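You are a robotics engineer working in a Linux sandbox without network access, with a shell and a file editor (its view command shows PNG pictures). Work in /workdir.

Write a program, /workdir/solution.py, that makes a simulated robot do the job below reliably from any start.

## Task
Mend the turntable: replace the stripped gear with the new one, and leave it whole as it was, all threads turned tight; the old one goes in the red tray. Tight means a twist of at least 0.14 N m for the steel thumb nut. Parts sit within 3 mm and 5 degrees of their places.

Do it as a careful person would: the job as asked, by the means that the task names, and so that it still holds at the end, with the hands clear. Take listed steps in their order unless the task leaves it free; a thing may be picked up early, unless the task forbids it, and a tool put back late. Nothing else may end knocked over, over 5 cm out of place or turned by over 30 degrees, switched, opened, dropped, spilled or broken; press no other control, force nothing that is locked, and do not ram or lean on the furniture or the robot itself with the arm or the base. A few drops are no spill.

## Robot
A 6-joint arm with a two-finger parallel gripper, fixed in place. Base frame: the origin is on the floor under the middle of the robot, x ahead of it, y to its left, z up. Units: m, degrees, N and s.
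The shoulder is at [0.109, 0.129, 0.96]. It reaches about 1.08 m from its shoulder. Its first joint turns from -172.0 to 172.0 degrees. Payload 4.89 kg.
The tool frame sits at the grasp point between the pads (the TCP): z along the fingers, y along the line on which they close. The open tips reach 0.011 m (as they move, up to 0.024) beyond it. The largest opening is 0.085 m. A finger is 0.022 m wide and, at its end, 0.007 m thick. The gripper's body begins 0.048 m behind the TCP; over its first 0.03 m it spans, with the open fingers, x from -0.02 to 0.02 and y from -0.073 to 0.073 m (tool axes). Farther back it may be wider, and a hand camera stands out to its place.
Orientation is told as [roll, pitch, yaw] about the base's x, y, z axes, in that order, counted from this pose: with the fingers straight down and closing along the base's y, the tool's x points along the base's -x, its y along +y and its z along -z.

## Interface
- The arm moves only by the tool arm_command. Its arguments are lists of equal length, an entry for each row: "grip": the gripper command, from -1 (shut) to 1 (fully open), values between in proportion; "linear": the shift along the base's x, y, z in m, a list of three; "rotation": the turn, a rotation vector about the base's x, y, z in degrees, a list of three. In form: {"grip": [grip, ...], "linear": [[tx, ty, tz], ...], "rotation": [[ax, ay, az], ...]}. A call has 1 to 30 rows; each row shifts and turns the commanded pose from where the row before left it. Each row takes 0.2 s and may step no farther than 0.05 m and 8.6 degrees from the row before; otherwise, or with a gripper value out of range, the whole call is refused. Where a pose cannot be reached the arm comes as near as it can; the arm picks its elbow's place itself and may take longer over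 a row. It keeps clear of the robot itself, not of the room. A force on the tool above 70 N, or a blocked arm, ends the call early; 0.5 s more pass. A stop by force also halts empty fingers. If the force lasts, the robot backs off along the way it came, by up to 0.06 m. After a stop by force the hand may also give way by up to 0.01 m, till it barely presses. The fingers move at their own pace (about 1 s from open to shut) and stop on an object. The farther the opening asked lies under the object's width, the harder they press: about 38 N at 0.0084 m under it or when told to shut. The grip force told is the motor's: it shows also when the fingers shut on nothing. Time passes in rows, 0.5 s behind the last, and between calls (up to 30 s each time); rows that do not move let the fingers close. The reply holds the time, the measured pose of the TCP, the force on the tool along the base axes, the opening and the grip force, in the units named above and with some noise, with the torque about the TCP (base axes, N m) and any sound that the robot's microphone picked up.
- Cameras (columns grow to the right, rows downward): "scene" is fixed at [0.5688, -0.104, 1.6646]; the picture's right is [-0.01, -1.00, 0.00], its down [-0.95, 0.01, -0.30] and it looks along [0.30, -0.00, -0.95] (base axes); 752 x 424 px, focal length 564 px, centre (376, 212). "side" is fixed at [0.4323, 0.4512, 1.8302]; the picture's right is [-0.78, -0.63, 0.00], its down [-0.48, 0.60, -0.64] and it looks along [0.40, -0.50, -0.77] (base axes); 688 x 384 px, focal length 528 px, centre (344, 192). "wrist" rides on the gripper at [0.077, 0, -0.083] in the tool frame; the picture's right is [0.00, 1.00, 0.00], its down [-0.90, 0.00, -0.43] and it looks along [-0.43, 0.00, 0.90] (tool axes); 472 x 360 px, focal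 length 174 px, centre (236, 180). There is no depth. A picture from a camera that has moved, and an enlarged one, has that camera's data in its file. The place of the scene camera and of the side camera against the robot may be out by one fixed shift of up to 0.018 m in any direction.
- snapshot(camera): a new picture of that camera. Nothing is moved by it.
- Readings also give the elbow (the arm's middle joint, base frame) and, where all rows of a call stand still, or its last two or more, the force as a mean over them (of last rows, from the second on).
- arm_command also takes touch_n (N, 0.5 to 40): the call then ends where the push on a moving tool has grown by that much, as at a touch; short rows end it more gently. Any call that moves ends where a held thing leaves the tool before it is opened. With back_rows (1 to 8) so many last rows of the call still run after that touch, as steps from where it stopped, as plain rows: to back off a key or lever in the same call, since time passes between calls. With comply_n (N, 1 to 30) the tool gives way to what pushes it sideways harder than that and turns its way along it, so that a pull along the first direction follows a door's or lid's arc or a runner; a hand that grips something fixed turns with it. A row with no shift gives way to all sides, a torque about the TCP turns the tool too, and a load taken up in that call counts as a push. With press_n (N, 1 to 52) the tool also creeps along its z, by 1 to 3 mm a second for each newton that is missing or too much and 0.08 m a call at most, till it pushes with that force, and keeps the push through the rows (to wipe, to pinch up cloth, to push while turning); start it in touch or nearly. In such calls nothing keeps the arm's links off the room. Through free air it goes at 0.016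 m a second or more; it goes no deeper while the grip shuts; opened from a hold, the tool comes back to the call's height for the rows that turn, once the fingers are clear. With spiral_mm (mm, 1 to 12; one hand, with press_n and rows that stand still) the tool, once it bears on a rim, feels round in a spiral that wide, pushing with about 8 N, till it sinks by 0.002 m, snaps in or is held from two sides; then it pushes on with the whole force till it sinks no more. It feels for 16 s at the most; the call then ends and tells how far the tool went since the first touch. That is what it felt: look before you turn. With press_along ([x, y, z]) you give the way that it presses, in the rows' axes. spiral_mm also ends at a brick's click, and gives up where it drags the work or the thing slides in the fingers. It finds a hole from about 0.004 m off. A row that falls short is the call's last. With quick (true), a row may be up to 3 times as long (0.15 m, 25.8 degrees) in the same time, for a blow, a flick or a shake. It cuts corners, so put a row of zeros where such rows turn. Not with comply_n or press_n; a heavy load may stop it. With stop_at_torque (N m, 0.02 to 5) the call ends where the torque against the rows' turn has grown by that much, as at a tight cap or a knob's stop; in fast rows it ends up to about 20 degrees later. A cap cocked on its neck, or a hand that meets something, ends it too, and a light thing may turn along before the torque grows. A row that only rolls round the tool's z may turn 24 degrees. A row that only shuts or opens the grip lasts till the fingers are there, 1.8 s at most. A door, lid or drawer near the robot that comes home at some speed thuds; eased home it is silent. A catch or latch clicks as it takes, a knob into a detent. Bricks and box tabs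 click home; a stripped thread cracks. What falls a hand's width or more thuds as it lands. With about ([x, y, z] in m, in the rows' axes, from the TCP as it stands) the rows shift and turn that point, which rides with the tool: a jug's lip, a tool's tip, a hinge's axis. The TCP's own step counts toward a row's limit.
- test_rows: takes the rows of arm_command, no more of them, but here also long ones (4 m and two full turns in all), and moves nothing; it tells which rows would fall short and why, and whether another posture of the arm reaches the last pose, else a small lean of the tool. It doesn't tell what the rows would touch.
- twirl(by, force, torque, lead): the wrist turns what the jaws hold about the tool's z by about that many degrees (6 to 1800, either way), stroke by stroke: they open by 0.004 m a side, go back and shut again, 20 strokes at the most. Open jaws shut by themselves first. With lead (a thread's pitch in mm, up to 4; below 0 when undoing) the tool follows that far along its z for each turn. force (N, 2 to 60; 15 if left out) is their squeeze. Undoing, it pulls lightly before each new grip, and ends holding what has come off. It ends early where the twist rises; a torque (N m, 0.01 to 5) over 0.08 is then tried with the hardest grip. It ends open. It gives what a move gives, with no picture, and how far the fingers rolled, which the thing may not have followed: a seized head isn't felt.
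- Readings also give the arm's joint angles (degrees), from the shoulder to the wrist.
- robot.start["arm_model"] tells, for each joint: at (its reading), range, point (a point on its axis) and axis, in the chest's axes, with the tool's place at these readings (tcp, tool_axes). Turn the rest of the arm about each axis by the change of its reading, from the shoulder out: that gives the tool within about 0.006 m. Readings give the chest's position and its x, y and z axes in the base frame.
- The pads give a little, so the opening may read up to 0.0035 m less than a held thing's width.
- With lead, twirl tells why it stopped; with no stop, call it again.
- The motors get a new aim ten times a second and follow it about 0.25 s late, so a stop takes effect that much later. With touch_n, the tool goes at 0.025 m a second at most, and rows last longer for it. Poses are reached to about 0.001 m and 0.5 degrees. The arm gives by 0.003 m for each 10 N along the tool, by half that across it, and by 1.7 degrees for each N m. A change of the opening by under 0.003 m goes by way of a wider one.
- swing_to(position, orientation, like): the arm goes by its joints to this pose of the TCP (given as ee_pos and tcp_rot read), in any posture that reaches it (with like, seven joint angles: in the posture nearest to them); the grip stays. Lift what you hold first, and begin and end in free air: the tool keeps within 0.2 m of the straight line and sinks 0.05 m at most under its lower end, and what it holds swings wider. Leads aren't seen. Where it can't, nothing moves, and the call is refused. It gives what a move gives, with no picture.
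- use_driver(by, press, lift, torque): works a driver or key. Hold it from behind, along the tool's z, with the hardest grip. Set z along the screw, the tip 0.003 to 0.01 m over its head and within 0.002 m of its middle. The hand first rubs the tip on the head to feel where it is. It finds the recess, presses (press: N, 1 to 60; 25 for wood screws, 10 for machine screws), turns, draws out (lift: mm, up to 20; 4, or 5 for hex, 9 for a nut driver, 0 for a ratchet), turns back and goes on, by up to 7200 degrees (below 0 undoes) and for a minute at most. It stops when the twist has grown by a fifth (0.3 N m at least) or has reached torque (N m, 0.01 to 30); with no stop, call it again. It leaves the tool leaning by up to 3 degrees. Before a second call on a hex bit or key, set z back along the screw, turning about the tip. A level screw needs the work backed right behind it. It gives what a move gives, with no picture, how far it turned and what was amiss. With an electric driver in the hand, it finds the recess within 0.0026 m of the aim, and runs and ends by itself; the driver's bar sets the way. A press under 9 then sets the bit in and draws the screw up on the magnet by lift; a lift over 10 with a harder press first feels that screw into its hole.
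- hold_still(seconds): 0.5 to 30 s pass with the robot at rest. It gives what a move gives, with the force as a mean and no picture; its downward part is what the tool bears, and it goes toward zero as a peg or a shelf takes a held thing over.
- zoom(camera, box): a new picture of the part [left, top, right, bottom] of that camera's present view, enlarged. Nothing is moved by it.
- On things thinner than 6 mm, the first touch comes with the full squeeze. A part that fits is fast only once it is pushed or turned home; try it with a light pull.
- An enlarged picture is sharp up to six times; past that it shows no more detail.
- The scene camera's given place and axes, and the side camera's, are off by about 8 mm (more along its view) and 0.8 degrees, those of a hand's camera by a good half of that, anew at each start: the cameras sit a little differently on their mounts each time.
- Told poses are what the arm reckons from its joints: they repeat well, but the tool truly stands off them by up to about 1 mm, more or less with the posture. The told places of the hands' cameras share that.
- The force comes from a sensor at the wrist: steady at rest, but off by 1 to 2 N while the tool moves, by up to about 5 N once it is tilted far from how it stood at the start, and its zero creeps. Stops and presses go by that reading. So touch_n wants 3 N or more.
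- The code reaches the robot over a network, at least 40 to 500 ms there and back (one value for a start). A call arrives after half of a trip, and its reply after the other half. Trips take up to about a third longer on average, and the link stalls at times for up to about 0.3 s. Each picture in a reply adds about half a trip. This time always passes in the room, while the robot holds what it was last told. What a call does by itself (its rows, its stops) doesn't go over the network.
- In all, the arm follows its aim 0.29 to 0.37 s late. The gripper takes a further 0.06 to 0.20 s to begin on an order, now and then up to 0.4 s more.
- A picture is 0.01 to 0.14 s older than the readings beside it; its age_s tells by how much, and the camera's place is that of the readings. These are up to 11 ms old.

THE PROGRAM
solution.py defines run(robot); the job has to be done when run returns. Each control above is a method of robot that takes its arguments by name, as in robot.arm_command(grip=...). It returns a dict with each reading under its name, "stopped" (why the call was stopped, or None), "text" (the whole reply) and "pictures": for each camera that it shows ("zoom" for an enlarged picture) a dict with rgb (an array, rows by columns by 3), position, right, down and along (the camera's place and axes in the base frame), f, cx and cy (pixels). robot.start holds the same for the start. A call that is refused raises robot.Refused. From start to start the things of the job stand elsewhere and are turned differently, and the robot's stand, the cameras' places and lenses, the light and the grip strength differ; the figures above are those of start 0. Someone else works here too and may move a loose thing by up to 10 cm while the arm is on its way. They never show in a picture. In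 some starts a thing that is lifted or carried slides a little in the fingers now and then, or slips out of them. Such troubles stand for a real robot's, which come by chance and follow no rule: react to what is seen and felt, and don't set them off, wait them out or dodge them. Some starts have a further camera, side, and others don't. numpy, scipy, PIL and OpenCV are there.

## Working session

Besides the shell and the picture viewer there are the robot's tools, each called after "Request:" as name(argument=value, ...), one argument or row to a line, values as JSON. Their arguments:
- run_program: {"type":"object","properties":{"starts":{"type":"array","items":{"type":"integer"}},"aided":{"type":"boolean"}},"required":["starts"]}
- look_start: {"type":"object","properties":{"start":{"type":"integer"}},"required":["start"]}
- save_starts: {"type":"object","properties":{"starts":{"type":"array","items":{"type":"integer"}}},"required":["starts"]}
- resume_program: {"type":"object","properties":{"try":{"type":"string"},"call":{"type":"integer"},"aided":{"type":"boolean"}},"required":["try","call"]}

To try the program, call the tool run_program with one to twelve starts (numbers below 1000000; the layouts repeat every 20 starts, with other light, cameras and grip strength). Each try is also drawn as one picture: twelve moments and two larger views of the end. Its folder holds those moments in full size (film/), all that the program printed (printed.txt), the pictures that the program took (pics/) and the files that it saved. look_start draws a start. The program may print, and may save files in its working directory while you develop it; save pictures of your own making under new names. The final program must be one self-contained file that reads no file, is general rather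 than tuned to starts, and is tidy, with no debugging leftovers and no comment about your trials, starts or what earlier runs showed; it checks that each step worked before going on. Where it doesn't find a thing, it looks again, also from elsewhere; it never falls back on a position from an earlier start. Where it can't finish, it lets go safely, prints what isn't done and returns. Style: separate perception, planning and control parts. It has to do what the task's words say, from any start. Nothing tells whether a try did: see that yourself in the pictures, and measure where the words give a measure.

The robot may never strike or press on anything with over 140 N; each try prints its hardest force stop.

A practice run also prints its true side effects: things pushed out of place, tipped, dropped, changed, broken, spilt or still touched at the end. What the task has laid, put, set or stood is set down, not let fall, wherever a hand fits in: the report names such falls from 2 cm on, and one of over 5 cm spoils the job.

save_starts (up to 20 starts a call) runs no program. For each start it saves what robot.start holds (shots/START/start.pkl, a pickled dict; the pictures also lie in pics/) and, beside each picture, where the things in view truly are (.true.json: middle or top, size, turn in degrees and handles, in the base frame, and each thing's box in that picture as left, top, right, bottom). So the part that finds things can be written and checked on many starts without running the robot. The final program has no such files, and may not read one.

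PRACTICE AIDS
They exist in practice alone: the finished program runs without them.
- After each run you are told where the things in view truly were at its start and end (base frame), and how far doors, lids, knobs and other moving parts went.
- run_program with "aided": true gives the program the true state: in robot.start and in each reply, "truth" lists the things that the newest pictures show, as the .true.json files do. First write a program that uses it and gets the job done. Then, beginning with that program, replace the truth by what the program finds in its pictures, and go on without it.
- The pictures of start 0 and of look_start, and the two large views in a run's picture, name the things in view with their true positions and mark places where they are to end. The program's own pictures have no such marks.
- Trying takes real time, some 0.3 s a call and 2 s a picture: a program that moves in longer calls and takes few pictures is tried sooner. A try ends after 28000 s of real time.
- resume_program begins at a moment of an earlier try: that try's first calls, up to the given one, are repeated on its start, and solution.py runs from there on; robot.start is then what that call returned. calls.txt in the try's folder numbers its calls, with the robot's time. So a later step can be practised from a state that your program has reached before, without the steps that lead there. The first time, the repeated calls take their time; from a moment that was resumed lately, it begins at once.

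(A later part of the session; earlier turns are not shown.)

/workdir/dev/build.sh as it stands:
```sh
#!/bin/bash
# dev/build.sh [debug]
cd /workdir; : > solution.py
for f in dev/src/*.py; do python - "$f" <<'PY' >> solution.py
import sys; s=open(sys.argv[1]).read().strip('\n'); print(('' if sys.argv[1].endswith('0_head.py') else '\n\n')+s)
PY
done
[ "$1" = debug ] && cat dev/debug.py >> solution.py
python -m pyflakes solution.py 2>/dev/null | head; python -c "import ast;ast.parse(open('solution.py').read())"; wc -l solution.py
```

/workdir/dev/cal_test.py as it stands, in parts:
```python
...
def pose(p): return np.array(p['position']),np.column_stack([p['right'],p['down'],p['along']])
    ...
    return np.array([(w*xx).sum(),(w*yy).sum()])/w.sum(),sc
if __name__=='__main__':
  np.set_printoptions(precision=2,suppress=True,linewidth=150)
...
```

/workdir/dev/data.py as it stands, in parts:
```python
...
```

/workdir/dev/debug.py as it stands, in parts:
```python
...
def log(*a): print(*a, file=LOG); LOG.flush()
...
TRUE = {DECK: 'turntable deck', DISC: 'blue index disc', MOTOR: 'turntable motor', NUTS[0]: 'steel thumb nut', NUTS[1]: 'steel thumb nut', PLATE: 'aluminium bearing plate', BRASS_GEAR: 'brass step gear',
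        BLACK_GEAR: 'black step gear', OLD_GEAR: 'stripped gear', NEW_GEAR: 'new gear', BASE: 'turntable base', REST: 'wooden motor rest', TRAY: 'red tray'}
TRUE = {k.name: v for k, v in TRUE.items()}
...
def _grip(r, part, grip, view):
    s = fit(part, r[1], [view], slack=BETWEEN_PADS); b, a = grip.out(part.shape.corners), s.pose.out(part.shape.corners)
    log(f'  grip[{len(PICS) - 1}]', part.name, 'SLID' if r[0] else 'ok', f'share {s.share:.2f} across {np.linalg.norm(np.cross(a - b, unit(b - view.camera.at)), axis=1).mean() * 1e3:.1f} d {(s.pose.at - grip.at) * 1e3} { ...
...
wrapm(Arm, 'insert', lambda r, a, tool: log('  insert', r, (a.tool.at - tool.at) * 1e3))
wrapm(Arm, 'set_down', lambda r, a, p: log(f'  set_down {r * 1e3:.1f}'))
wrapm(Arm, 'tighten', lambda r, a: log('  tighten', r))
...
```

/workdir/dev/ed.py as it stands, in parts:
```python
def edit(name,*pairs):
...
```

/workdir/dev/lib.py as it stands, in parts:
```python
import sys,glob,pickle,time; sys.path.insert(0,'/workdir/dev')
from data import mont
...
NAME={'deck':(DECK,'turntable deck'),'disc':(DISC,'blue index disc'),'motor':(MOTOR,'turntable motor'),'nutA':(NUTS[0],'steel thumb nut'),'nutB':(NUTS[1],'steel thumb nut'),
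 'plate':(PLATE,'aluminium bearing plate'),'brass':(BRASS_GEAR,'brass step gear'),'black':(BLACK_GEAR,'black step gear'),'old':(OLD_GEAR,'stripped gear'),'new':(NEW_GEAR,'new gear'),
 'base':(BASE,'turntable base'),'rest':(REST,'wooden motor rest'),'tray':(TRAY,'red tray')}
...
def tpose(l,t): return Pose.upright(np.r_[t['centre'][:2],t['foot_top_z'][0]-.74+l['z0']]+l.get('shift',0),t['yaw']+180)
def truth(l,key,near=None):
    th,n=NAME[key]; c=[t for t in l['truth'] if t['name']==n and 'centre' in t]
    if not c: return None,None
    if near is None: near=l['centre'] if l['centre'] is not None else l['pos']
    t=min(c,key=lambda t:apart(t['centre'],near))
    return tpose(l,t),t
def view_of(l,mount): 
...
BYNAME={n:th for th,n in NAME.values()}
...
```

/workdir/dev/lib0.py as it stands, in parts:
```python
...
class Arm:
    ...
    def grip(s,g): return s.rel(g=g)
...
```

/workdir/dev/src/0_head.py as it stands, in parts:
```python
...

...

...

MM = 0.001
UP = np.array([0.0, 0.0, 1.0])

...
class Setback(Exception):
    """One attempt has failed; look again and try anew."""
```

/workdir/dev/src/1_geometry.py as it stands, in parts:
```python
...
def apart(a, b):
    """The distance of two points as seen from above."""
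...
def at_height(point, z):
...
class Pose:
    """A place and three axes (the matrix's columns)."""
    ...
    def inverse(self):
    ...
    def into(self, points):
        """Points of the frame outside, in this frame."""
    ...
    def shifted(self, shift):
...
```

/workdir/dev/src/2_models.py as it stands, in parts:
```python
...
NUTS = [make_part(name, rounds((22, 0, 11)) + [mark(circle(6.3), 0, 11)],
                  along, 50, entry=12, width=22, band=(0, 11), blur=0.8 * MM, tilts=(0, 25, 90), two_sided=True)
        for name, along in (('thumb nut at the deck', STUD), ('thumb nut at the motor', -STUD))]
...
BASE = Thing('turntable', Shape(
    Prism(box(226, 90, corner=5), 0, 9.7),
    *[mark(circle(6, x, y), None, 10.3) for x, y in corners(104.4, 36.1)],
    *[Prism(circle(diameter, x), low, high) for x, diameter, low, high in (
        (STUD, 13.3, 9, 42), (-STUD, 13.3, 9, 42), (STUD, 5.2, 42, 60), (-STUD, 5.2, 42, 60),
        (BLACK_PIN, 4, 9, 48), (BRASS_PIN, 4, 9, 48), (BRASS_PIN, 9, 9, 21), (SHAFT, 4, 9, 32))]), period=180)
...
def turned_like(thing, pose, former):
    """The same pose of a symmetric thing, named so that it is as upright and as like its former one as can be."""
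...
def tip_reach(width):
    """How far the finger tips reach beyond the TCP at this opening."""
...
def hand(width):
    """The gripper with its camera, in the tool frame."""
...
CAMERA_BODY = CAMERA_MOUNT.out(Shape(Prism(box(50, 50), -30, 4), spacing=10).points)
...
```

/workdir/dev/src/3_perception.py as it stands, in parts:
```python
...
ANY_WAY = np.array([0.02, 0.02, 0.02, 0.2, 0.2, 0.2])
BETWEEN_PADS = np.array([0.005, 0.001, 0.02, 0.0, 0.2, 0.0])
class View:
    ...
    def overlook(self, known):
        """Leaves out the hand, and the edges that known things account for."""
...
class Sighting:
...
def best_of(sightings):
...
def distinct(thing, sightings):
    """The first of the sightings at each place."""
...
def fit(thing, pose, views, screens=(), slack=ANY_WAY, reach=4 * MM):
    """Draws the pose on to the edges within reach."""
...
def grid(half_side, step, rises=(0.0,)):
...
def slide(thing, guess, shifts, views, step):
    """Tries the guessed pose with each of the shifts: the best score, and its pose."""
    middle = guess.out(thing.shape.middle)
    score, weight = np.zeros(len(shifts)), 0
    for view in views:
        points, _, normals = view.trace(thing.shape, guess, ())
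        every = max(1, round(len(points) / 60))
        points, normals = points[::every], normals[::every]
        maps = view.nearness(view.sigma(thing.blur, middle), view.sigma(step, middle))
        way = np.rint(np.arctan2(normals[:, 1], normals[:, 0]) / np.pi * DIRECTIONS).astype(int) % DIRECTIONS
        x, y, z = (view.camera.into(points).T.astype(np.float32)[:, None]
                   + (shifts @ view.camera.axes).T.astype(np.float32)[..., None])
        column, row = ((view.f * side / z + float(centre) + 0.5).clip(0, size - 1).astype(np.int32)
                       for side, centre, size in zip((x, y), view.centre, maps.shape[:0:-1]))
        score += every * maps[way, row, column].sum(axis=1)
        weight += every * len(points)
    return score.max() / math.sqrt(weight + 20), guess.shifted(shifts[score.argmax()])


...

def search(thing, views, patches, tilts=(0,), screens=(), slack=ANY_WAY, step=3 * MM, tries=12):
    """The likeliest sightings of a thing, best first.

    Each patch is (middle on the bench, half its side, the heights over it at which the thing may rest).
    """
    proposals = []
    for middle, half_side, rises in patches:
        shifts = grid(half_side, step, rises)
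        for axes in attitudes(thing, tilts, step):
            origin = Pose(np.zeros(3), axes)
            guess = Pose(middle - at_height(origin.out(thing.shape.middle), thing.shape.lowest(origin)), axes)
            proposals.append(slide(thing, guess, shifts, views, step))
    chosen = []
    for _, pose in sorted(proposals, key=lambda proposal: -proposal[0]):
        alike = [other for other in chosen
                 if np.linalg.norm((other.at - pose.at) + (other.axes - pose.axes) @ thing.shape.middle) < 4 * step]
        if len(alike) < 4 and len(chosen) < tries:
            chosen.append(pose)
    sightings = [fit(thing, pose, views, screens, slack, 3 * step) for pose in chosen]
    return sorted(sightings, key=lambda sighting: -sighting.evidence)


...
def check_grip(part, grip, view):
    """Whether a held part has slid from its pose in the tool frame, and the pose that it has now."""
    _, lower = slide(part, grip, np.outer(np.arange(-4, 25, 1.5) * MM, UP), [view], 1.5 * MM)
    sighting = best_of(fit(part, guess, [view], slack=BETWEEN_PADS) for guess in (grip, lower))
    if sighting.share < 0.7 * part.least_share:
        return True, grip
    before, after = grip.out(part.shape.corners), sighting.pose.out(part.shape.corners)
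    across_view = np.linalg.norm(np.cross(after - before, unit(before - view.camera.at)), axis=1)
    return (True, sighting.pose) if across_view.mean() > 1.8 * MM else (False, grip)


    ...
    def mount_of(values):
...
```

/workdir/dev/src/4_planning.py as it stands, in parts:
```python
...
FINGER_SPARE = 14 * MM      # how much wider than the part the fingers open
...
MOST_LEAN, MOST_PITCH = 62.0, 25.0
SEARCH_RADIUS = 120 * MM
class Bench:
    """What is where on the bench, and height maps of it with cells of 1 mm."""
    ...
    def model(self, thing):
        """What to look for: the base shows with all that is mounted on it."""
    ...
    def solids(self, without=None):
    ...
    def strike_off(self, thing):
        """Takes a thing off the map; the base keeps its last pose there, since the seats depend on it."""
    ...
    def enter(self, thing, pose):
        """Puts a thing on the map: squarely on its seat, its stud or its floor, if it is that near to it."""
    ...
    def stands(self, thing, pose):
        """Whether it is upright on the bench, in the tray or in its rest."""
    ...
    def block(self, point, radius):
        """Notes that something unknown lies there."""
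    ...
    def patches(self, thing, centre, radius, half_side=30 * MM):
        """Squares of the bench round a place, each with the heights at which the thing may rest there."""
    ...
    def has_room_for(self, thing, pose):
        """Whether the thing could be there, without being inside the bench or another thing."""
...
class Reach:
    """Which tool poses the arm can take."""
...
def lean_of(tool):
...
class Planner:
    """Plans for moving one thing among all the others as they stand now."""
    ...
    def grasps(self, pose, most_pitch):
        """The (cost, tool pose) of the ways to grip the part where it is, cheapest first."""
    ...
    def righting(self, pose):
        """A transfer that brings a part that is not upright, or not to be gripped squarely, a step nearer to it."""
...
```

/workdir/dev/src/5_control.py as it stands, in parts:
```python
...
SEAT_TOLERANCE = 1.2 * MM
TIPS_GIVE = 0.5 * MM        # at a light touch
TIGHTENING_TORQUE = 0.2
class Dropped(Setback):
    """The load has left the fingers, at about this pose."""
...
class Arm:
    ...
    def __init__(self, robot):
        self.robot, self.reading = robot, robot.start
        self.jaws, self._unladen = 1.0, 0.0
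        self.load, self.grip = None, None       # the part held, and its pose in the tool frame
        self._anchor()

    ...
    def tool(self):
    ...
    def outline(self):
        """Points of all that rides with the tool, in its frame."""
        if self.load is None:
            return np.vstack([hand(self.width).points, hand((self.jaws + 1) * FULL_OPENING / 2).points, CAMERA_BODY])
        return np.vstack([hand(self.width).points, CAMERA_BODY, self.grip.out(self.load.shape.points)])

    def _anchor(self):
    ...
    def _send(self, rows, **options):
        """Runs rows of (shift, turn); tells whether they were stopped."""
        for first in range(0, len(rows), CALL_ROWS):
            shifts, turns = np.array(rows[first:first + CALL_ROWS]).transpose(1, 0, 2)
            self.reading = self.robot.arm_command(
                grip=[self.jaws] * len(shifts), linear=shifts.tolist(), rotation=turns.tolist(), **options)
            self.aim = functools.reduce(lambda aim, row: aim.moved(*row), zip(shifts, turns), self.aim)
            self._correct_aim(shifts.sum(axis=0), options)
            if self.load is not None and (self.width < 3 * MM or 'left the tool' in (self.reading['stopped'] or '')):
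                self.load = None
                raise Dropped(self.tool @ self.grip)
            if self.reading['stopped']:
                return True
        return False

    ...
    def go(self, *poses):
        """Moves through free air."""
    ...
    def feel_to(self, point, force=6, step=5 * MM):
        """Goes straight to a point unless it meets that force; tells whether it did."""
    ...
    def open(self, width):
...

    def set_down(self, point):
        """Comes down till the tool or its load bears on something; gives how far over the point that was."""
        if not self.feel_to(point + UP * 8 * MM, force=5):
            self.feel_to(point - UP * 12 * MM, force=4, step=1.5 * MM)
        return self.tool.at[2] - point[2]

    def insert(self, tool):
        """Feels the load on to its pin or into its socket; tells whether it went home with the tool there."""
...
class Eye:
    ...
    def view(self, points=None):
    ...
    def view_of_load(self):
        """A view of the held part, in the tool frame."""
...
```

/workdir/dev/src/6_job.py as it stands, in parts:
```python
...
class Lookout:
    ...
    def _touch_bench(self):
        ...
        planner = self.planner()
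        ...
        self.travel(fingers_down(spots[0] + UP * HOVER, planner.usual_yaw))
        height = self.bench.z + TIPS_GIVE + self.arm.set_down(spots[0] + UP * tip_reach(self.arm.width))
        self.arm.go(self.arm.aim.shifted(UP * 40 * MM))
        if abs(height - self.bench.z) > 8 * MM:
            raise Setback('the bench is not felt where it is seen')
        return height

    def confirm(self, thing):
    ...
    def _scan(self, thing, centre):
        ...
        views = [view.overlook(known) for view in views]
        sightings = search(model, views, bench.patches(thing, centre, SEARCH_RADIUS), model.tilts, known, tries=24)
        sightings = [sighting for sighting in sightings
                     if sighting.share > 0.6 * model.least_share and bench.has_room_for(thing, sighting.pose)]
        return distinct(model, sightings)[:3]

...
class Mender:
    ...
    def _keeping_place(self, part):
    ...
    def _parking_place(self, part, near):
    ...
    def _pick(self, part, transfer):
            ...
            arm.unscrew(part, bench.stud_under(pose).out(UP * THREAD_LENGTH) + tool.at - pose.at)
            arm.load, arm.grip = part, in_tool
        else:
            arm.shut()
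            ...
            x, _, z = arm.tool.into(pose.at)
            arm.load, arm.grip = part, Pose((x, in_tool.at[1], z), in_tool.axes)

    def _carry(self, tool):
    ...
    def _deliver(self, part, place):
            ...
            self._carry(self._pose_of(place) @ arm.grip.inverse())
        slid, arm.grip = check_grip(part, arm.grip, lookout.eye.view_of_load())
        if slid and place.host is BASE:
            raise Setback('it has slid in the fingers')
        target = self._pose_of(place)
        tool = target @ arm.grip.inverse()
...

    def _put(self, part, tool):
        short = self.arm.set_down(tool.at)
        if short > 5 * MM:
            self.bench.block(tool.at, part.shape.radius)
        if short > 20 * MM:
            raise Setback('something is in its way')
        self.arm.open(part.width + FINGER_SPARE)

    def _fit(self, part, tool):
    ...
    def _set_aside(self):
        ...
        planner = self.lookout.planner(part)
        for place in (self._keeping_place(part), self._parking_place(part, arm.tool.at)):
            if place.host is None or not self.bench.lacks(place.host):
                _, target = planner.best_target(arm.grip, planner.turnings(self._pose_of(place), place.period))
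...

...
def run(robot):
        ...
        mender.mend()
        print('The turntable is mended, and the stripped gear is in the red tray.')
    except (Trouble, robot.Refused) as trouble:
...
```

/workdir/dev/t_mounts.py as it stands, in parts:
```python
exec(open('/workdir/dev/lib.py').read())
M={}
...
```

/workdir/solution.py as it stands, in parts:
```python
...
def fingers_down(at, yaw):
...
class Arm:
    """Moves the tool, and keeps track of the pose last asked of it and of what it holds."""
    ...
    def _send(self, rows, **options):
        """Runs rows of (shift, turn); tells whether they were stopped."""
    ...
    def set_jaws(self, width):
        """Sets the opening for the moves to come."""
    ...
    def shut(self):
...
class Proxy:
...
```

```bash
cd /workdir; python - <<'E'
import sys; sys.path.insert(0,'/workdir/dev'); from ed import edit
edit('3_perception.py',
("""        column, row = ((view.f * side / z + float(centre) + 0.5)""","""        column, row = ((view.f * side / np.maximum(z, MM) + float(centre) + 0.5)"""),
("""def search(thing, views, patches, tilts=(0,), screens=(), slack=ANY_WAY, step=3 * MM, tries=12):
    \"\"\"The likeliest sightings of a thing, best first.

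    Each patch is (middle on the bench, half its side, the heights over it at which the thing may rest).
    \"\"\"
""","""def search(thing, views, patches, tilts=(0,), screens=(), slack=ANY_WAY, step=3 * MM, tries=12):
    \"\"\"The likeliest sightings of a thing, best first.

    Each patch is (middle on the bench, half its side, the heights over it at which the thing may rest).
    \"\"\"
"""),
("""    \"\"\"Whether a held part has slid from its pose in the tool frame, and the pose that it has now.\"\"\"""",
 """    \"\"\"A held part's pose in the tool frame: 'grip' itself unless it has slid; None if it does not show there.\"\"\""""),
("""        return True, grip
    before""","""        return None
    before"""),
("""    return (True, sighting.pose) if across_view.mean() > 1.8 * MM else (False, grip)""",
 """    return sighting.pose if across_view.mean() > 1.8 * MM else grip"""))
edit('5_control.py',
("""        self.jaws, self._unladen = 1.0, 0.0
        self.load, self.grip = None, None       # the part held, and its pose in the tool frame
""","""        self.jaws, self._unladen, self._held_width = 1.0, 0.0, 0.0
        self.load, self.grip = None, None       # the part held, and its pose in the tool frame
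        self.loose = False                      # whether it has shifted from that pose in some unknown way
"""),
("""        return np.vstack([hand(self.width).points, CAMERA_BODY, self.grip.out(self.load.shape.points)])
""","""        load = self.grip.out(self.load.shape.points)
        if self.loose:
            load = np.vstack([load + shift for shift in grid(DANGLE / 2, DANGLE / 2, (DANGLE,))])
        return np.vstack([hand(self.width).points, CAMERA_BODY, load])

    def take(self, part, grip):
        \"\"\"Notes that the shut fingers hold this part.\"\"\"
        self.load, self.grip, self.loose, self._held_width = part, grip, False, self.width

    def _watch_load(self):
        if self.width < 3 * MM or 'left the tool' in (self.reading['stopped'] or ''):
            self.load = None
            raise Dropped(self.tool @ self.grip)
        if abs(self.width - self._held_width) > MM and not self.loose:
            self.loose = True
            raise Setback('it has shifted in the fingers')
"""),
("""            if self.load is not None and (self.width < 3 * MM or 'left the tool' in (self.reading['stopped'] or '')):
                self.load = None
                raise Dropped(self.tool @ self.grip)
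""","""            if self.load is not None:
                self._watch_load()
"""),
("""TIPS_GIVE = 0.5""","""DANGLE = 40 * MM            # how much lower a loose load may hang
TIPS_GIVE = 0.5"""),
("""    def set_down(self, point):
        \"\"\"Comes down till the tool or its load bears on something; gives how far over the point that was.\"\"\"
        if not self.feel_to(point + UP * 8 * MM, force=5):
            self.feel_to(point - UP * 12 * MM, force=4, step=1.5 * MM)
""","""    def set_down(self, point, doubt=10 * MM):
        \"\"\"Comes down till the tool or its load bears on something; gives how far over the point that was.\"\"\"
        if not self.feel_to(point + UP * doubt, force=5):
            self.feel_to(point - UP * (doubt + 2 * MM), force=4, step=1.5 * MM)
"""))
edit('6_job.py',
("""        height = self.bench.z + TIPS_GIVE + self.arm.set_down(spots[0] + UP * tip_reach(self.arm.width))
        self.arm.go(self.arm.aim.shifted(UP * 40 * MM))
        if abs(height - self.bench.z) > 8 * MM:
            raise Setback('the bench is not felt where it is seen')
        return height
""","""        miss = self.arm.set_down(spots[0] + UP * tip_reach(self.arm.width), doubt=25 * MM)
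        self.arm.go(self.arm.aim.shifted(UP * 40 * MM))
        if abs(miss) > 23 * MM:
            raise Setback('the bench is not felt where it is seen')
        return self.bench.z + miss + TIPS_GIVE
"""),
("""            arm.load, arm.grip = part, in_tool
""","""            arm.take(part, in_tool)
"""),
("""            arm.load, arm.grip = part, Pose((x, in_tool.at[1], z), in_tool.axes)
""","""            arm.take(part, Pose((x, in_tool.at[1], z), in_tool.axes))
"""),
("""        slid, arm.grip = check_grip(part, arm.grip, lookout.eye.view_of_load())
        if slid and place.host is BASE:
            raise Setback('it has slid in the fingers')
""","""        self._check_grip(place)
"""),
("""    def _put(self, part, tool):
        short = self.arm.set_down(tool.at)
        if short > 5 * MM:
            self.bench.block(tool.at, part.shape.radius)
        if short > 20 * MM:
            raise Setback('something is in its way')
        self.arm.open(part.width + FINGER_SPARE)
""","""    def _check_grip(self, place):
        \"\"\"Looks whether the load has slid: then it is not fitted, and a loose one goes nowhere but on the bench.\"\"\"
        arm = self.arm
        if arm.loose:
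            return
        former, seen = arm.grip, check_grip(arm.load, arm.grip, self.lookout.eye.view_of_load())
        arm.grip, arm.loose = seen or former, seen is None
        if arm.loose or (seen is not former and place.host is BASE):
            raise Setback('it has slid in the fingers')

    def _put(self, part, tool):
        arm = self.arm
        short = arm.set_down(tool.at)
        if short > 5 * MM and not arm.loose:
            self.bench.block(tool.at, part.shape.radius)
            if short > 20 * MM:
                arm.loose = True
                raise Setback('something is in its way')
        arm.open(part.width + FINGER_SPARE)
"""),
("""        for place in (self._keeping_place(part), self._parking_place(part, arm.tool.at)):
""","""        for place in ([] if arm.loose else [self._keeping_place(part)]) + [self._parking_place(part, arm.tool.at)]:
"""),
("""        sightings = search(model, views, bench.patches(thing, centre, SEARCH_RADIUS), model.tilts, known, tries=24)
""","""        sightings = search(model, views, bench.patches(thing, centre, SEARCH_RADIUS), model.tilts, known,
                           step=max(3 * MM, model.shape.radius / 15), tries=24)
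"""))
edit('debug.py',
("""    s = fit(part, r[1], [view], slack=BETWEEN_PADS)""","""    r = (r is not grip, r or grip); s = fit(part, r[1], [view], slack=BETWEEN_PADS)"""),
("""lambda r, a, p: log(f'  set_down""","""lambda r, a, p, **k: log(f'  set_down"""))
E
dev/build.sh debug
cat > /tmp/t8.py <<'E'
exec(open('/workdir/dev/lib.py').read())
# cache of drop cases: bench + fitted pose
def benches(d):
    L=load(d); m=mount_of(d); k=0
    while k<len(L)-5:
        if not(L[k]['tag'].startswith('wide') and L[k+3]['tag'].startswith('close')): k+=1; continue
        W,C=L[k:k+3],L[k+3:k+6]; k+=6; key=W[0]['tag'].split()[-1]; th=NAME[key][0]
        P,t=truth(C[0],key)
        if t is None: continue
        seen={}
        for l in L[:k]:
            for o in l['truth']:
                if 'centre' in o and o['name'] in BYNAME and (any(l is x for x in W+C) or o['name'] in('turntable base','red tray','wooden motor rest')):
                    seen[o['name'],tuple(np.round(np.array(o['centre'][:2])/.02)) if 'nut' in o['name'] else 0]=o
        bench=Bench(tpose(C[0],seen['turntable base',0])); bench.mounted=[]; nuts=[n for n in NUTS if n is not th]
        for (n,_),o in seen.items():
            if n==t['name'] and apart(o['centre'],t['centre'])<.005: continue
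            if o.get('tilt',0)>6: continue
            if 'nut' in n:
                if nuts: bench.poses[nuts.pop()]=tpose(C[0],o)
            else: bench.poses[BYNAME[n]]=tpose(C[0],o)
        true=np.array(t['centre'])+C[0]['shift']+UP*(C[0]['z0']-.74)
        yield k,key,th,bench,W,C,m,P,t,true
if __name__=='__main__':
  out=[]; f=open(f'/tmp/t8_{sys.argv[1]}.txt','w')
  for d in D14[int(sys.argv[1])::2]:
    for k,key,th,bench,W,C,m,P,t,true in benches(d):
        known=bench.solids(th); err=lambda s: s.pose.out(th.shape.middle)-true
        guess=Pose(at_height(true,P.at[2]),P.axes); note=''
        if th.long:
            t0=time.time(); views=[view_of(l,m).overlook(known) for l in W]
            S=search(th,views,bench.patches(th,W[0]['centre'],SEARCH_RADIUS),th.tilts,known,step=max(3*MM,th.shape.radius/15),tries=24)
            S=distinct(th,[s for s in S if s.share>.6*th.least_share and bench.has_room_for(th,s.pose)])[:3]
            hit=[i for i,s in enumerate(S) if apart(err(s),(0,0))<.024]
            note=f"wide hit {hit[:1]} {[round(float(s.share),2) for s in S]} {time.time()-t0:.0f}s"
            if hit: guess=S[hit[0]].pose
        views=[view_of(l,m) for l in C]
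        R=[fit(th,guess,views,known),*search(th,views,bench.patches(th,guess.out(th.shape.middle),0.,.024),th.tilts,known)]
        R=[s for s in R if bench.has_room_for(th,s.pose)]; b=best_of(R) if R else None
        print(d[-7:],k,key,f"true tilt {t['tilt']} z {(true[2]-.74)*1e3:.0f}",note,b and f"share {b.share:.2f} err {err(b)*1e3} tilt {b.pose.tilt:.0f}",file=f,flush=True)
        if b: out.append((d[-7:],k,key,(b.pose.at,b.pose.axes),{[kk for kk,v in NAME.items() if v[0] is x][0]:(p.at,p.axes) for x,p in bench.poses.items()}))
  pickle.dump(out,open(f'/workdir/dev/drops{sys.argv[1]}.pkl','wb'))
E
ls /tmp/mounts.pkl /tmp/shifts.pkl; (OMP_NUM_THREADS=1 python /tmp/t8.py 0 & OMP_NUM_THREADS=1 python /tmp/t8.py 1; wait) 2>&1 | tail; cat /tmp/t8_?.txt | grep -E "deck|plate" | cut -c1-170
```

```text
1831 solution.py
/tmp/mounts.pkl
/tmp/shifts.pkl
start41 17 deck true tilt 0 z 7 wide hit [0] [0.7, 0.54, 0.53] 27s share 0.66 err [ 0.07 -0.03 -1.74] tilt 1
start41 66 plate true tilt 8 z 19 wide hit [0] [0.79, 0.53, 0.34] 25s share 0.81 err [ 0.01 -0.26 -0.8 ] tilt 8
start44 17 deck true tilt 0 z 6 wide hit [0] [0.55, 0.43, 0.4] 22s share 0.61 err [ 0.48  0.35 -0.96] tilt 1
start44 63 plate true tilt 4 z 19 wide hit [0] [0.66, 0.34, 0.3] 29s share 0.79 err [-0.05 -0.17  0.39] tilt 5
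start46 17 deck true tilt 0 z 71 wide hit [0] [0.61, 0.51, 0.45] 25s share 0.69 err [ 0.97 -0.18 -1.76] tilt 0
start46 60 plate true tilt 14 z 12 wide hit [0] [0.73, 0.39, 0.34] 31s share 0.79 err [ 1.03 -1.01  0.31] tilt 14
start50 17 deck true tilt 11 z 15 wide hit [0] [0.59, 0.45, 0.43] 28s share 0.67 err [-0.01 -0.11 -1.59] tilt 10
start52 17 deck true tilt 0 z 7 wide hit [0] [0.63, 0.49, 0.49] 20s share 0.70 err [ 0.94 -0.11 -1.45] tilt 0
start43 17 deck true tilt 180 z 6 wide hit [0] [0.81, 0.52, 0.49] 27s share 0.80 err [-0.7  -0.21  0.18] tilt 180
start43 66 plate true tilt 7 z 55 wide hit [0] [0.76, 0.49, 0.46] 28s share 0.85 err [-0.48 -0.7  -0.75] tilt 7
start45 17 deck true tilt 0 z 7 wide hit [0] [0.68, 0.52] 18s share 0.74 err [ 0.9   0.27 -1.6 ] tilt 1
start45 60 plate true tilt 0 z 46 wide hit [0] [0.75, 0.51, 0.47] 30s share 0.89 err [ 0.21 -0.15 -0.12] tilt 0
start49 17 deck true tilt 0 z 7 wide hit [0] [0.67, 0.51, 0.51] 23s share 0.71 err [ 0.33 -0.85 -2.23] tilt 0
start49 66 plate true tilt 21 z 14 wide hit [0] [0.7, 0.33, 0.31] 32s share 0.79 err [ 0.69 -1.11 -1.22] tilt 21
start51 17 deck true tilt 0 z 6 wide hit [0] [0.64, 0.49, 0.47] 25s share 0.71 err [-0.82  0.44 -1.41] tilt 0
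start51 63 plate true tilt 0 z 3 wide hit [0] [0.88, 0.4, 0.41] 27s share 0.90 err [-0.99  0.23 -0.13] tilt 0
start55 17 deck true tilt 0 z 71 wide hit [0] [0.56, 0.47, 0.45] 23s share 0.72 err [-0.75  0.82 -1.6 ] tilt 0
start55 69 plate true tilt 15 z 19 wide hit [0] [0.73, 0.36, 0.36] 27s share 0.84 err [-0.08  0.57 -0.33] tilt 14
```

```bash
cd /workdir; ls -la dev/drops*.pkl; grep -c . /tmp/t8_0.txt /tmp/t8_1.txt; grep -n "loose" dev/src/*.py | cut -c1-150 | head -20
```

```text
-rw-r--r-- 1 agent agent 67067 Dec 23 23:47 dev/drops0.pkl
-rw-r--r-- 1 agent agent 84330 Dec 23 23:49 dev/drops1.pkl
/tmp/t8_0.txt:35
/tmp/t8_1.txt:45
dev/src/5_control.py:8:DANGLE = 40 * MM            # how much lower a loose load may hang
dev/src/5_control.py:28:        self.loose = False                      # whether it has shifted from that pose in some unknown way
dev/src/5_control.py:45:        if self.loose:
dev/src/5_control.py:51:        self.load, self.grip, self.loose, self._held_width = part, grip, False, self.width
dev/src/5_control.py:57:        if abs(self.width - self._held_width) > MM and not self.loose:
dev/src/5_control.py:58:            self.loose = True
dev/src/6_job.py:347:        """Looks whether the load has slid: then it is not fitted, and a loose one goes nowhere but on the bench."""
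dev/src/6_job.py:349:        if arm.loose:
dev/src/6_job.py:352:        arm.grip, arm.loose = seen or former, seen is None
dev/src/6_job.py:353:        if arm.loose or (seen is not former and place.host is BASE):
dev/src/6_job.py:359:        if short > 5 * MM and not arm.loose:
dev/src/6_job.py:362:                arm.loose = True
dev/src/6_job.py:386:        for place in ([] if arm.loose else [self._keeping_place(part)]) + [self._parking_place(part, arm.tool.at)]:
```

```bash
cd /workdir; cp /tmp/t8.py dev/t_drops.py
cat > dev/t_right.py <<'E'
exec(open('/workdir/dev/lib.py').read())
start=pickle.load(open(sorted(glob.glob('/workdir/shots/*/start.pkl'))[0],'rb')); reach=Reach(start)
C=pickle.load(open('/workdir/dev/drops0.pkl','rb'))+pickle.load(open('/workdir/dev/drops1.pkl','rb'))
def bench_of(poses):
    bench=Bench(Pose(*poses['base'])); bench.mounted=[]
    for k,p in poses.items(): bench.poses[NAME[k][0]]=Pose(*p)
    return bench
def chain(bench,th,pose):
    out=[]; bench.enter(th,turned_like(th,pose,bench.poses[BASE]))
    for _ in range(4):
        if th in bench.mounted: return out+['seated']
        p=bench.poses[th]; pl=Planner(bench,reach,th)
        if bench.stands(th,p):
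            g=pl.grasps(p,MOST_PITCH if th not in NUTS and not th.long else 0)
            if g: return out+['stands']
        t=pl.righting(p)
        if t is None: return out+['STUCK']
        put=t.target@t.grip.inverse()
        out.append(f"[lean {lean_of(t.pick):.0f}>{lean_of(put):.0f} tilt>{t.target.tilt:.0f} d{apart(t.target.at,p.at)*1e3:.0f}]")
        bench.strike_off(th); bench.enter(th,t.target)
    return out+['LOOP']
if __name__=='__main__':
  for d,k,key,pose,poses in C:
    if len(sys.argv)>1 and key not in sys.argv[1:]: continue
    bench=bench_of(poses); th=NAME[key][0]; pose=Pose(*pose); t0=time.time()
    r=chain(bench,th,pose)
    if r not in(['stands'],['seated']): print(d,k,key,f"tilt {pose.tilt:.0f} rel {bench.poses[BASE].into(pose.out(th.shape.middle)).round(3)*1e3}",*r,f'{time.time()-t0:.0f}s',flush=True)
E
OMP_NUM_THREADS=1 timeout 560 python dev/t_right.py 2>&1 | cut -c1-200 | head -70
```

```text
start41 35 motor tilt 97 rel [-104.   68.   13.] [lean 18>20 tilt>95 d39] [lean 60>35 tilt>0 d25] stands 2s
start41 54 nutB tilt 91 rel [-60.  81.  11.] [lean 19>20 tilt>90 d7] [lean 45>45 tilt>0 d5] stands 2s
start41 66 plate tilt 8 rel [-6. 85. 18.] [lean 8>0 tilt>0 d35] stands 1s
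start41 75 brass tilt 179 rel [-28.  84.  10.] [lean 59>30 tilt>90 d106] [lean 45>45 tilt>0 d10] stands 2s
start41 87 black tilt 1 rel [ 4. 31. 24.] [lean 1>1 tilt>0 d138] stands 1s
start41 96 old tilt 28 rel [72.  2. 49.] [lean 28>0 tilt>0 d123] stands 1s
start44 17 deck tilt 1 rel [34. 79.  6.] STUCK 1s
start44 26 disc tilt 21 rel [ 37. 101.  13.] [lean 21>0 tilt>0 d63] stands 1s
start44 46 nutA tilt 3 rel [93. 23. 56.] [lean 3>0 tilt>0 d57] stands 1s
start44 54 nutB tilt 1 rel [-93.  -0.  62.] [lean 0>0 tilt>0 d100] stands 1s
start44 63 plate tilt 5 rel [-7. 56. 20.] STUCK 1s
start44 72 brass tilt 90 rel [-21. 101.  17.] [lean 55>35 tilt>0 d69] stands 1s
start44 93 old tilt 20 rel [37. 22. 57.] [lean 20>0 tilt>0 d122] stands 1s
start46 51 nutB tilt 1 rel [-93.  -1.  62.] [lean 0>0 tilt>0 d83] stands 1s
start46 60 plate tilt 14 rel [-4. 52. 12.] STUCK 1s
start46 72 brass tilt 17 rel [-27.  19.  25.] [lean 17>0 tilt>0 d93] stands 1s
start50 17 deck tilt 10 rel [37. 57. 13.] STUCK 0s
start50 29 disc tilt 17 rel [ 41. 107.  11.] [lean 17>0 tilt>0 d4] stands 1s
start50 38 motor tilt 101 rel [-53.  59.  15.] [lean 41>60 tilt>0 d86] stands 1s
start50 49 nutA tilt 1 rel [-93.  -0.  55.] [lean 0>0 tilt>0 d83] stands 1s
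start52 26 disc tilt 14 rel [37. 62.  9.] [lean 14>0 tilt>0 d49] stands 1s
start52 46 nutA tilt 2 rel [92. 18. 56.] [lean 2>0 tilt>0 d78] stands 1s
start52 57 nutB tilt 5 rel [-93.   3.  62.] [lean 5>0 tilt>0 d61] stands 1s
start43 17 deck tilt 180 rel [ 40. 120.   7.] STUCK 0s
start43 38 motor tilt 97 rel [-54. 122.  13.] [lean 57>40 tilt>0 d12] stands 1s
start43 66 plate tilt 7 rel [-1.  1. 55.] [lean 7>0 tilt>0 d119] stands 1s
start43 93 old tilt 27 rel [36. 35. 48.] [lean 27>0 tilt>0 d124] stands 1s
start45 43 nutA tilt 30 rel [92. 12. 59.] [lean 30>0 tilt>0 d84] stands 1s
start45 69 brass tilt 180 rel [-65.  61.   9.] [lean 55>55 tilt>180 d105] [lean 60>30 tilt>90 d10] [lean 45>45 tilt>0 d9] stands 5s
start45 90 old tilt 4 rel [ 35. 113.  45.] [lean 4>0 tilt>0 d111] stands 1s
start49 17 deck tilt 0 rel [36. 67.  5.] STUCK 1s
start49 26 disc tilt 16 rel [38. 97.  9.] [lean 16>0 tilt>0 d54] stands 1s
start49 35 motor tilt 102 rel [-51.  58.  15.] [lean 22>15 tilt>95 d107] [lean 60>35 tilt>0 d25] stands 2s
start49 46 nutA tilt 89 rel [204.  82.  10.] [lean 34>35 tilt>90 d9] [lean 60>30 tilt>0 d5] stands 2s
start49 66 plate tilt 21 rel [-11.  51.  13.] STUCK 1s
start49 78 brass tilt 179 rel [ 22. 147.   9.] [lean 29>60 tilt>90 d26] [lean 60>30 tilt>0 d1] stands 2s
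start49 90 black tilt 18 rel [ 4. 78. 24.] [lean 18>0 tilt>0 d88] stands 1s
start49 102 old tilt 16 rel [ 33. 135.  35.] [lean 16>0 tilt>0 d54] stands 1s
start51 17 deck tilt 0 rel [37. 82.  6.] STUCK 1s
start51 35 motor tilt 97 rel [-48. 127.  14.] [lean 42>55 tilt>0 d8] stands 1s
start51 46 nutA tilt 3 rel [92. 44. 15.] [lean 3>0 tilt>0 d56] stands 1s
start51 63 plate tilt 0 rel [ 0. 86.  4.] STUCK 1s
start51 72 brass tilt 2 rel [-25.  89.  18.] [lean 2>0 tilt>0 d82] stands 1s
start51 84 black tilt 34 rel [12. 84. 23.] [lean 34>0 tilt>0 d84] stands 1s
start51 96 old tilt 0 rel [ 37. 105.  38.] [lean 0>0 tilt>0 d77] stands 1s
start55 26 disc tilt 19 rel [38. -1. 74.] [lean 19>0 tilt>0 d109] stands 1s
start55 38 motor tilt 116 rel [-49.  55.  20.] [lean 41>20 tilt>95 d82] [lean 60>35 tilt>0 d5] stands 2s
start55 49 nutA tilt 1 rel [93.  1. 62.] [lean 0>0 tilt>0 d91] stands 1s
start55 57 nutB tilt 90 rel [-106.   69.   10.] [lean 35>55 tilt>0 d54] stands 1s
start55 69 plate tilt 14 rel [ 7. 51. 19.] STUCK 1s
start55 99 old tilt 17 rel [38. 28. 55.] [lean 17>0 tilt>0 d129] stands 1s
```

```bash
cd /workdir; dev/build.sh debug; cat >> solution.py <<'E'

def run(robot):
    r = Proxy(robot); arm = Arm(r)
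    def true(name):
        r.snapshot(camera='scene'); c = [t for t in G['truth'] if t['name'] == name and 'centre' in t]
        if not c:
            r.snapshot(camera='wrist'); c = [t for t in G['truth'] if t['name'] == name and 'centre' in t]
        t = c[0]; print(name, t['centre'], t['yaw'], t.get('tilt')); return np.array(t['centre'])
    def over(p, yaw): arm.go(Pose(at_height(arm.aim.at, .875), arm.aim.axes)); arm.go(fingers_down(at_height(p, .875), yaw))
    for name, yaw, top, off, force in (('aluminium bearing plate', 0, .748, (0, -.07, 0), 8), ('turntable deck', 0, .754, (0, 0, 0), 8), ('turntable deck', 0, .754, (0, 0, 0), 20)):
        p = true(name); arm.set_jaws(.003 if 'plate' in name else .03); over(p + off, yaw)
        print(' touch', arm.set_down(at_height(arm.aim.at, top + tip_reach(arm.width))))
        arm._send(np.zeros((3, 2, 3)), press_n=force)
        arm._send([(np.array([-.004, 0, 0]), np.zeros(3))] * 5, press_n=force); print(' F', arm.reading['ft_force'], arm.reading['ee_pos'])
        arm.go(Pose(at_height(arm.aim.at, .875), arm.aim.axes)); true(name)
    p = true('aluminium bearing plate'); arm.set_jaws(.024); over(p + (0, -.0105, 0), -90)
    print(' window touch', arm.feel_to(at_height(arm.aim.at, .7413 + tip_reach(.02))), arm.reading['ee_pos'])
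    r.snapshot(camera='wrist')
    arm.shut(); print(' width', arm.width); arm.feel_to(arm.aim.at + UP * .02); true('aluminium bearing plate'); r.snapshot(camera='wrist'); arm.feel_to(arm.aim.at - UP * .02); arm.open(.024)
    arm.go(Pose(at_height(arm.aim.at, .875), arm.aim.axes))
E
```

```text
1831 solution.py
```

Request:
resume_program(
  try="016_start72",
  call=333,
  aided=true,
)

```text
start 72: the program crashed; ended at 762 s after 8 calls; force stops 0; side effects: none; picture: runs/017_start72/film.png
truly, at the start (base frame, m): new gear middle [0.856, -0.298, 0.771], turned 86.0 degrees; black step gear middle [0.74, -0.127, 0.766], turned -90.0 degrees; brass step gear middle [0.74, -0.156, 0.771], turned -90.0 degrees; aluminium bearing plate middle [0.74, -0.131, 0.786], turned -90.0 degrees; turntable motor middle [0.74, -0.18, 0.796], turned -90.0 degrees; blue index disc middle [0.74, -0.093, 0.8], turned -90.0 degrees; turntable deck middle [0.74, -0.093, 0.811], turned -90.0 degrees; steel thumb nut middle [0.74, -0.223, 0.795], turned -90.0 degrees; stripped gear middle [0.74, -0.093, 0.783], turned -90.0 degrees; red tray top [0.734, -0.359, 0.744], turned -66.0 degrees; purple tank wagon middle [0.603, -0.56, 0.756], turned -93.0 degrees; white goods wagon middle [0.603, -0.617, 0.756], turned -88.0 degrees; brown railcar middle [0.655, -0.502, 0.756], turned -89.0 degrees; blue coal wagon middle [0.603, -0.674, 0.751], turned -90.0 degrees; green coal wagon middle [0.697, -0.56, 0.751], turned -87.0 degrees
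truly, at the end (base frame, m): new gear middle [0.74, -0.093, 0.783], turned 176.0 degrees; black step gear middle [0.74, -0.127, 0.766], turned -90.0 degrees; brass step gear middle [0.74, -0.156, 0.771], turned -90.0 degrees; aluminium bearing plate middle [0.647, -0.131, 0.744], turned -94.0 degrees; turntable motor middle [0.865, -0.209, 0.767], turned -180.0 degrees; blue index disc middle [0.74, 0.03, 0.744], turned -90.0 degrees; turntable deck middle [0.841, -0.091, 0.747], turned -90.0 degrees; steel thumb nut middle [0.66, 0.019, 0.745], turned -144.0 degrees; steel thumb nut middle [0.61, -0.33, 0.745], turned -110.0 degrees; stripped gear middle [0.735, -0.359, 0.775], turned -156.0 degrees; red tray top [0.734, -0.359, 0.744], turned -66.0 degrees; turntable base middle [0.74, -0.13, 0.77], turned -90.0 degrees; red tray middle [0.734, -0.359, 0.755], turned -66.0 degrees; wooden motor rest middle [0.865, -0.21, 0.75], turned -90.0 degrees; brown railcar middle [0.655, -0.502, 0.756], turned -89.0 degrees; purple tank wagon middle [0.603, -0.56, 0.756], turned -93.0 degrees
aluminium bearing plate [0.659, -0.131, 0.744] -90.0 0
 touch -0.0008236425918660695
 F [3.6, 0.0, 7.5] [0.641, -0.2012, 0.7715]
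Traceback (most recent call last):
  File "solution.py", line 1846, in run
    arm.go(Pose(at_height(arm.aim.at, .875), arm.aim.axes)); true(name)
    ~~~~~~^^^^^^^^^^^^^^^^^^^^^^^^^^^^^^^^^^^^^^^^^^^^^^^^^
  File "solution.py", line 1190, in go
    raise Setback(f'the arm did not get through ({self.reading["stopped"] or "out of reach"})')
<run_path>.Setback: the arm did not get through (stopped in row 3: the held thing left the tool; the commanded pose is now the measured one)
```

```bash
cd /workdir; python - <<'E'
s=open('solution.py').read()
s=s.replace("""        arm.go(Pose(at_height(arm.aim.at, .875), arm.aim.axes)); true(name)""","""        arm.open(arm.width + .006); arm.go(Pose(at_height(arm.aim.at, .875), arm.aim.axes)); true(name)""")
s=s.replace("(('aluminium bearing plate', 0, .748, (0, -.07, 0), 8), ('turntable deck', 0, .754, (0, 0, 0), 8), ('turntable deck', 0, .754, (0, 0, 0), 20))","(('aluminium bearing plate', 0, .748, (0, 0, 0), 8), ('turntable deck', 0, .754, (0, 0, 0), 8), ('turntable deck', 0, .754, (0, .02, 0), 5))")
s=s.replace("arm.set_jaws(.003 if 'plate' in name else .03)","arm.set_jaws(.04 if 'plate' in name else .03)")
s=s.replace("np.array([-.004, 0, 0])","np.array([-.004 if 'plate' in name else .004, 0, 0])")
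open('solution.py','w').write(s)
E
```

```text
(no output)
```

Request:
resume_program(
  try="016_start72",
  call=333,
  aided=true,
)

```text
start 72: the program ran to its end; ended at 820 s after 42 calls; force stops 0; side effects: none; picture: runs/018_start72/film.png
truly, at the start (base frame, m): new gear middle [0.856, -0.298, 0.771], turned 86.0 degrees; black step gear middle [0.74, -0.127, 0.766], turned -90.0 degrees; brass step gear middle [0.74, -0.156, 0.771], turned -90.0 degrees; aluminium bearing plate middle [0.74, -0.131, 0.786], turned -90.0 degrees; turntable motor middle [0.74, -0.18, 0.796], turned -90.0 degrees; blue index disc middle [0.74, -0.093, 0.8], turned -90.0 degrees; turntable deck middle [0.74, -0.093, 0.811], turned -90.0 degrees; steel thumb nut middle [0.74, -0.223, 0.795], turned -90.0 degrees; stripped gear middle [0.74, -0.093, 0.783], turned -90.0 degrees; red tray top [0.734, -0.359, 0.744], turned -66.0 degrees; purple tank wagon middle [0.603, -0.56, 0.756], turned -93.0 degrees; white goods wagon middle [0.603, -0.617, 0.756], turned -88.0 degrees; brown railcar middle [0.655, -0.502, 0.756], turned -89.0 degrees; blue coal wagon middle [0.603, -0.674, 0.751], turned -90.0 degrees; green coal wagon middle [0.697, -0.56, 0.751], turned -87.0 degrees
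truly, at the end (base frame, m): new gear middle [0.74, -0.093, 0.783], turned 176.0 degrees; black step gear middle [0.74, -0.127, 0.766], turned -90.0 degrees; brass step gear middle [0.74, -0.156, 0.771], turned -90.0 degrees; aluminium bearing plate middle [0.641, -0.131, 0.744], turned -90.0 degrees; turntable motor middle [0.865, -0.209, 0.767], turned -180.0 degrees; blue index disc middle [0.74, 0.03, 0.744], turned -90.0 degrees; turntable deck middle [0.879, -0.091, 0.747], turned -90.0 degrees; steel thumb nut middle [0.66, 0.019, 0.745], turned -144.0 degrees; steel thumb nut middle [0.61, -0.33, 0.745], turned -110.0 degrees; stripped gear middle [0.735, -0.359, 0.775], turned -156.0 degrees; red tray top [0.734, -0.359, 0.744], turned -66.0 degrees; turntable base middle [0.74, -0.13, 0.77], turned -90.0 degrees; wooden motor rest middle [0.865, -0.21, 0.75], turned -90.0 degrees; red tray middle [0.734, -0.359, 0.755], turned -66.0 degrees; brown railcar middle [0.655, -0.502, 0.756], turned -89.0 degrees; black switch cap middle [0.81, 0.175, 0.748], turned -90.0 degrees
aluminium bearing plate [0.659, -0.131, 0.744] -90.0 0
 touch -0.0008417109729742522
 F [3.8, -0.2, 7.6] [0.6405, -0.1314, 0.7702]
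aluminium bearing plate [0.641, -0.131, 0.744] -90.0 0
turntable deck [0.841, -0.091, 0.747] -90.0 0
 touch -0.001209787515031313
 F [-3.4, -0.7, 9.8] [0.861, -0.091, 0.7768]
turntable deck [0.861, -0.091, 0.747] -90.0 0
turntable deck [0.861, -0.091, 0.747] -90.0 0
 touch -0.0014511013108997606
 F [-1.9, 0.5, 4.8] [0.8803, -0.0708, 0.7768]
turntable deck [0.879, -0.091, 0.747] -90.0 0
aluminium bearing plate [0.641, -0.131, 0.744] -90.0 0
 window touch False [0.6412, -0.1415, 0.7659]
 width 0.02
aluminium bearing plate [0.641, -0.13, 0.763] -90.0 0
```

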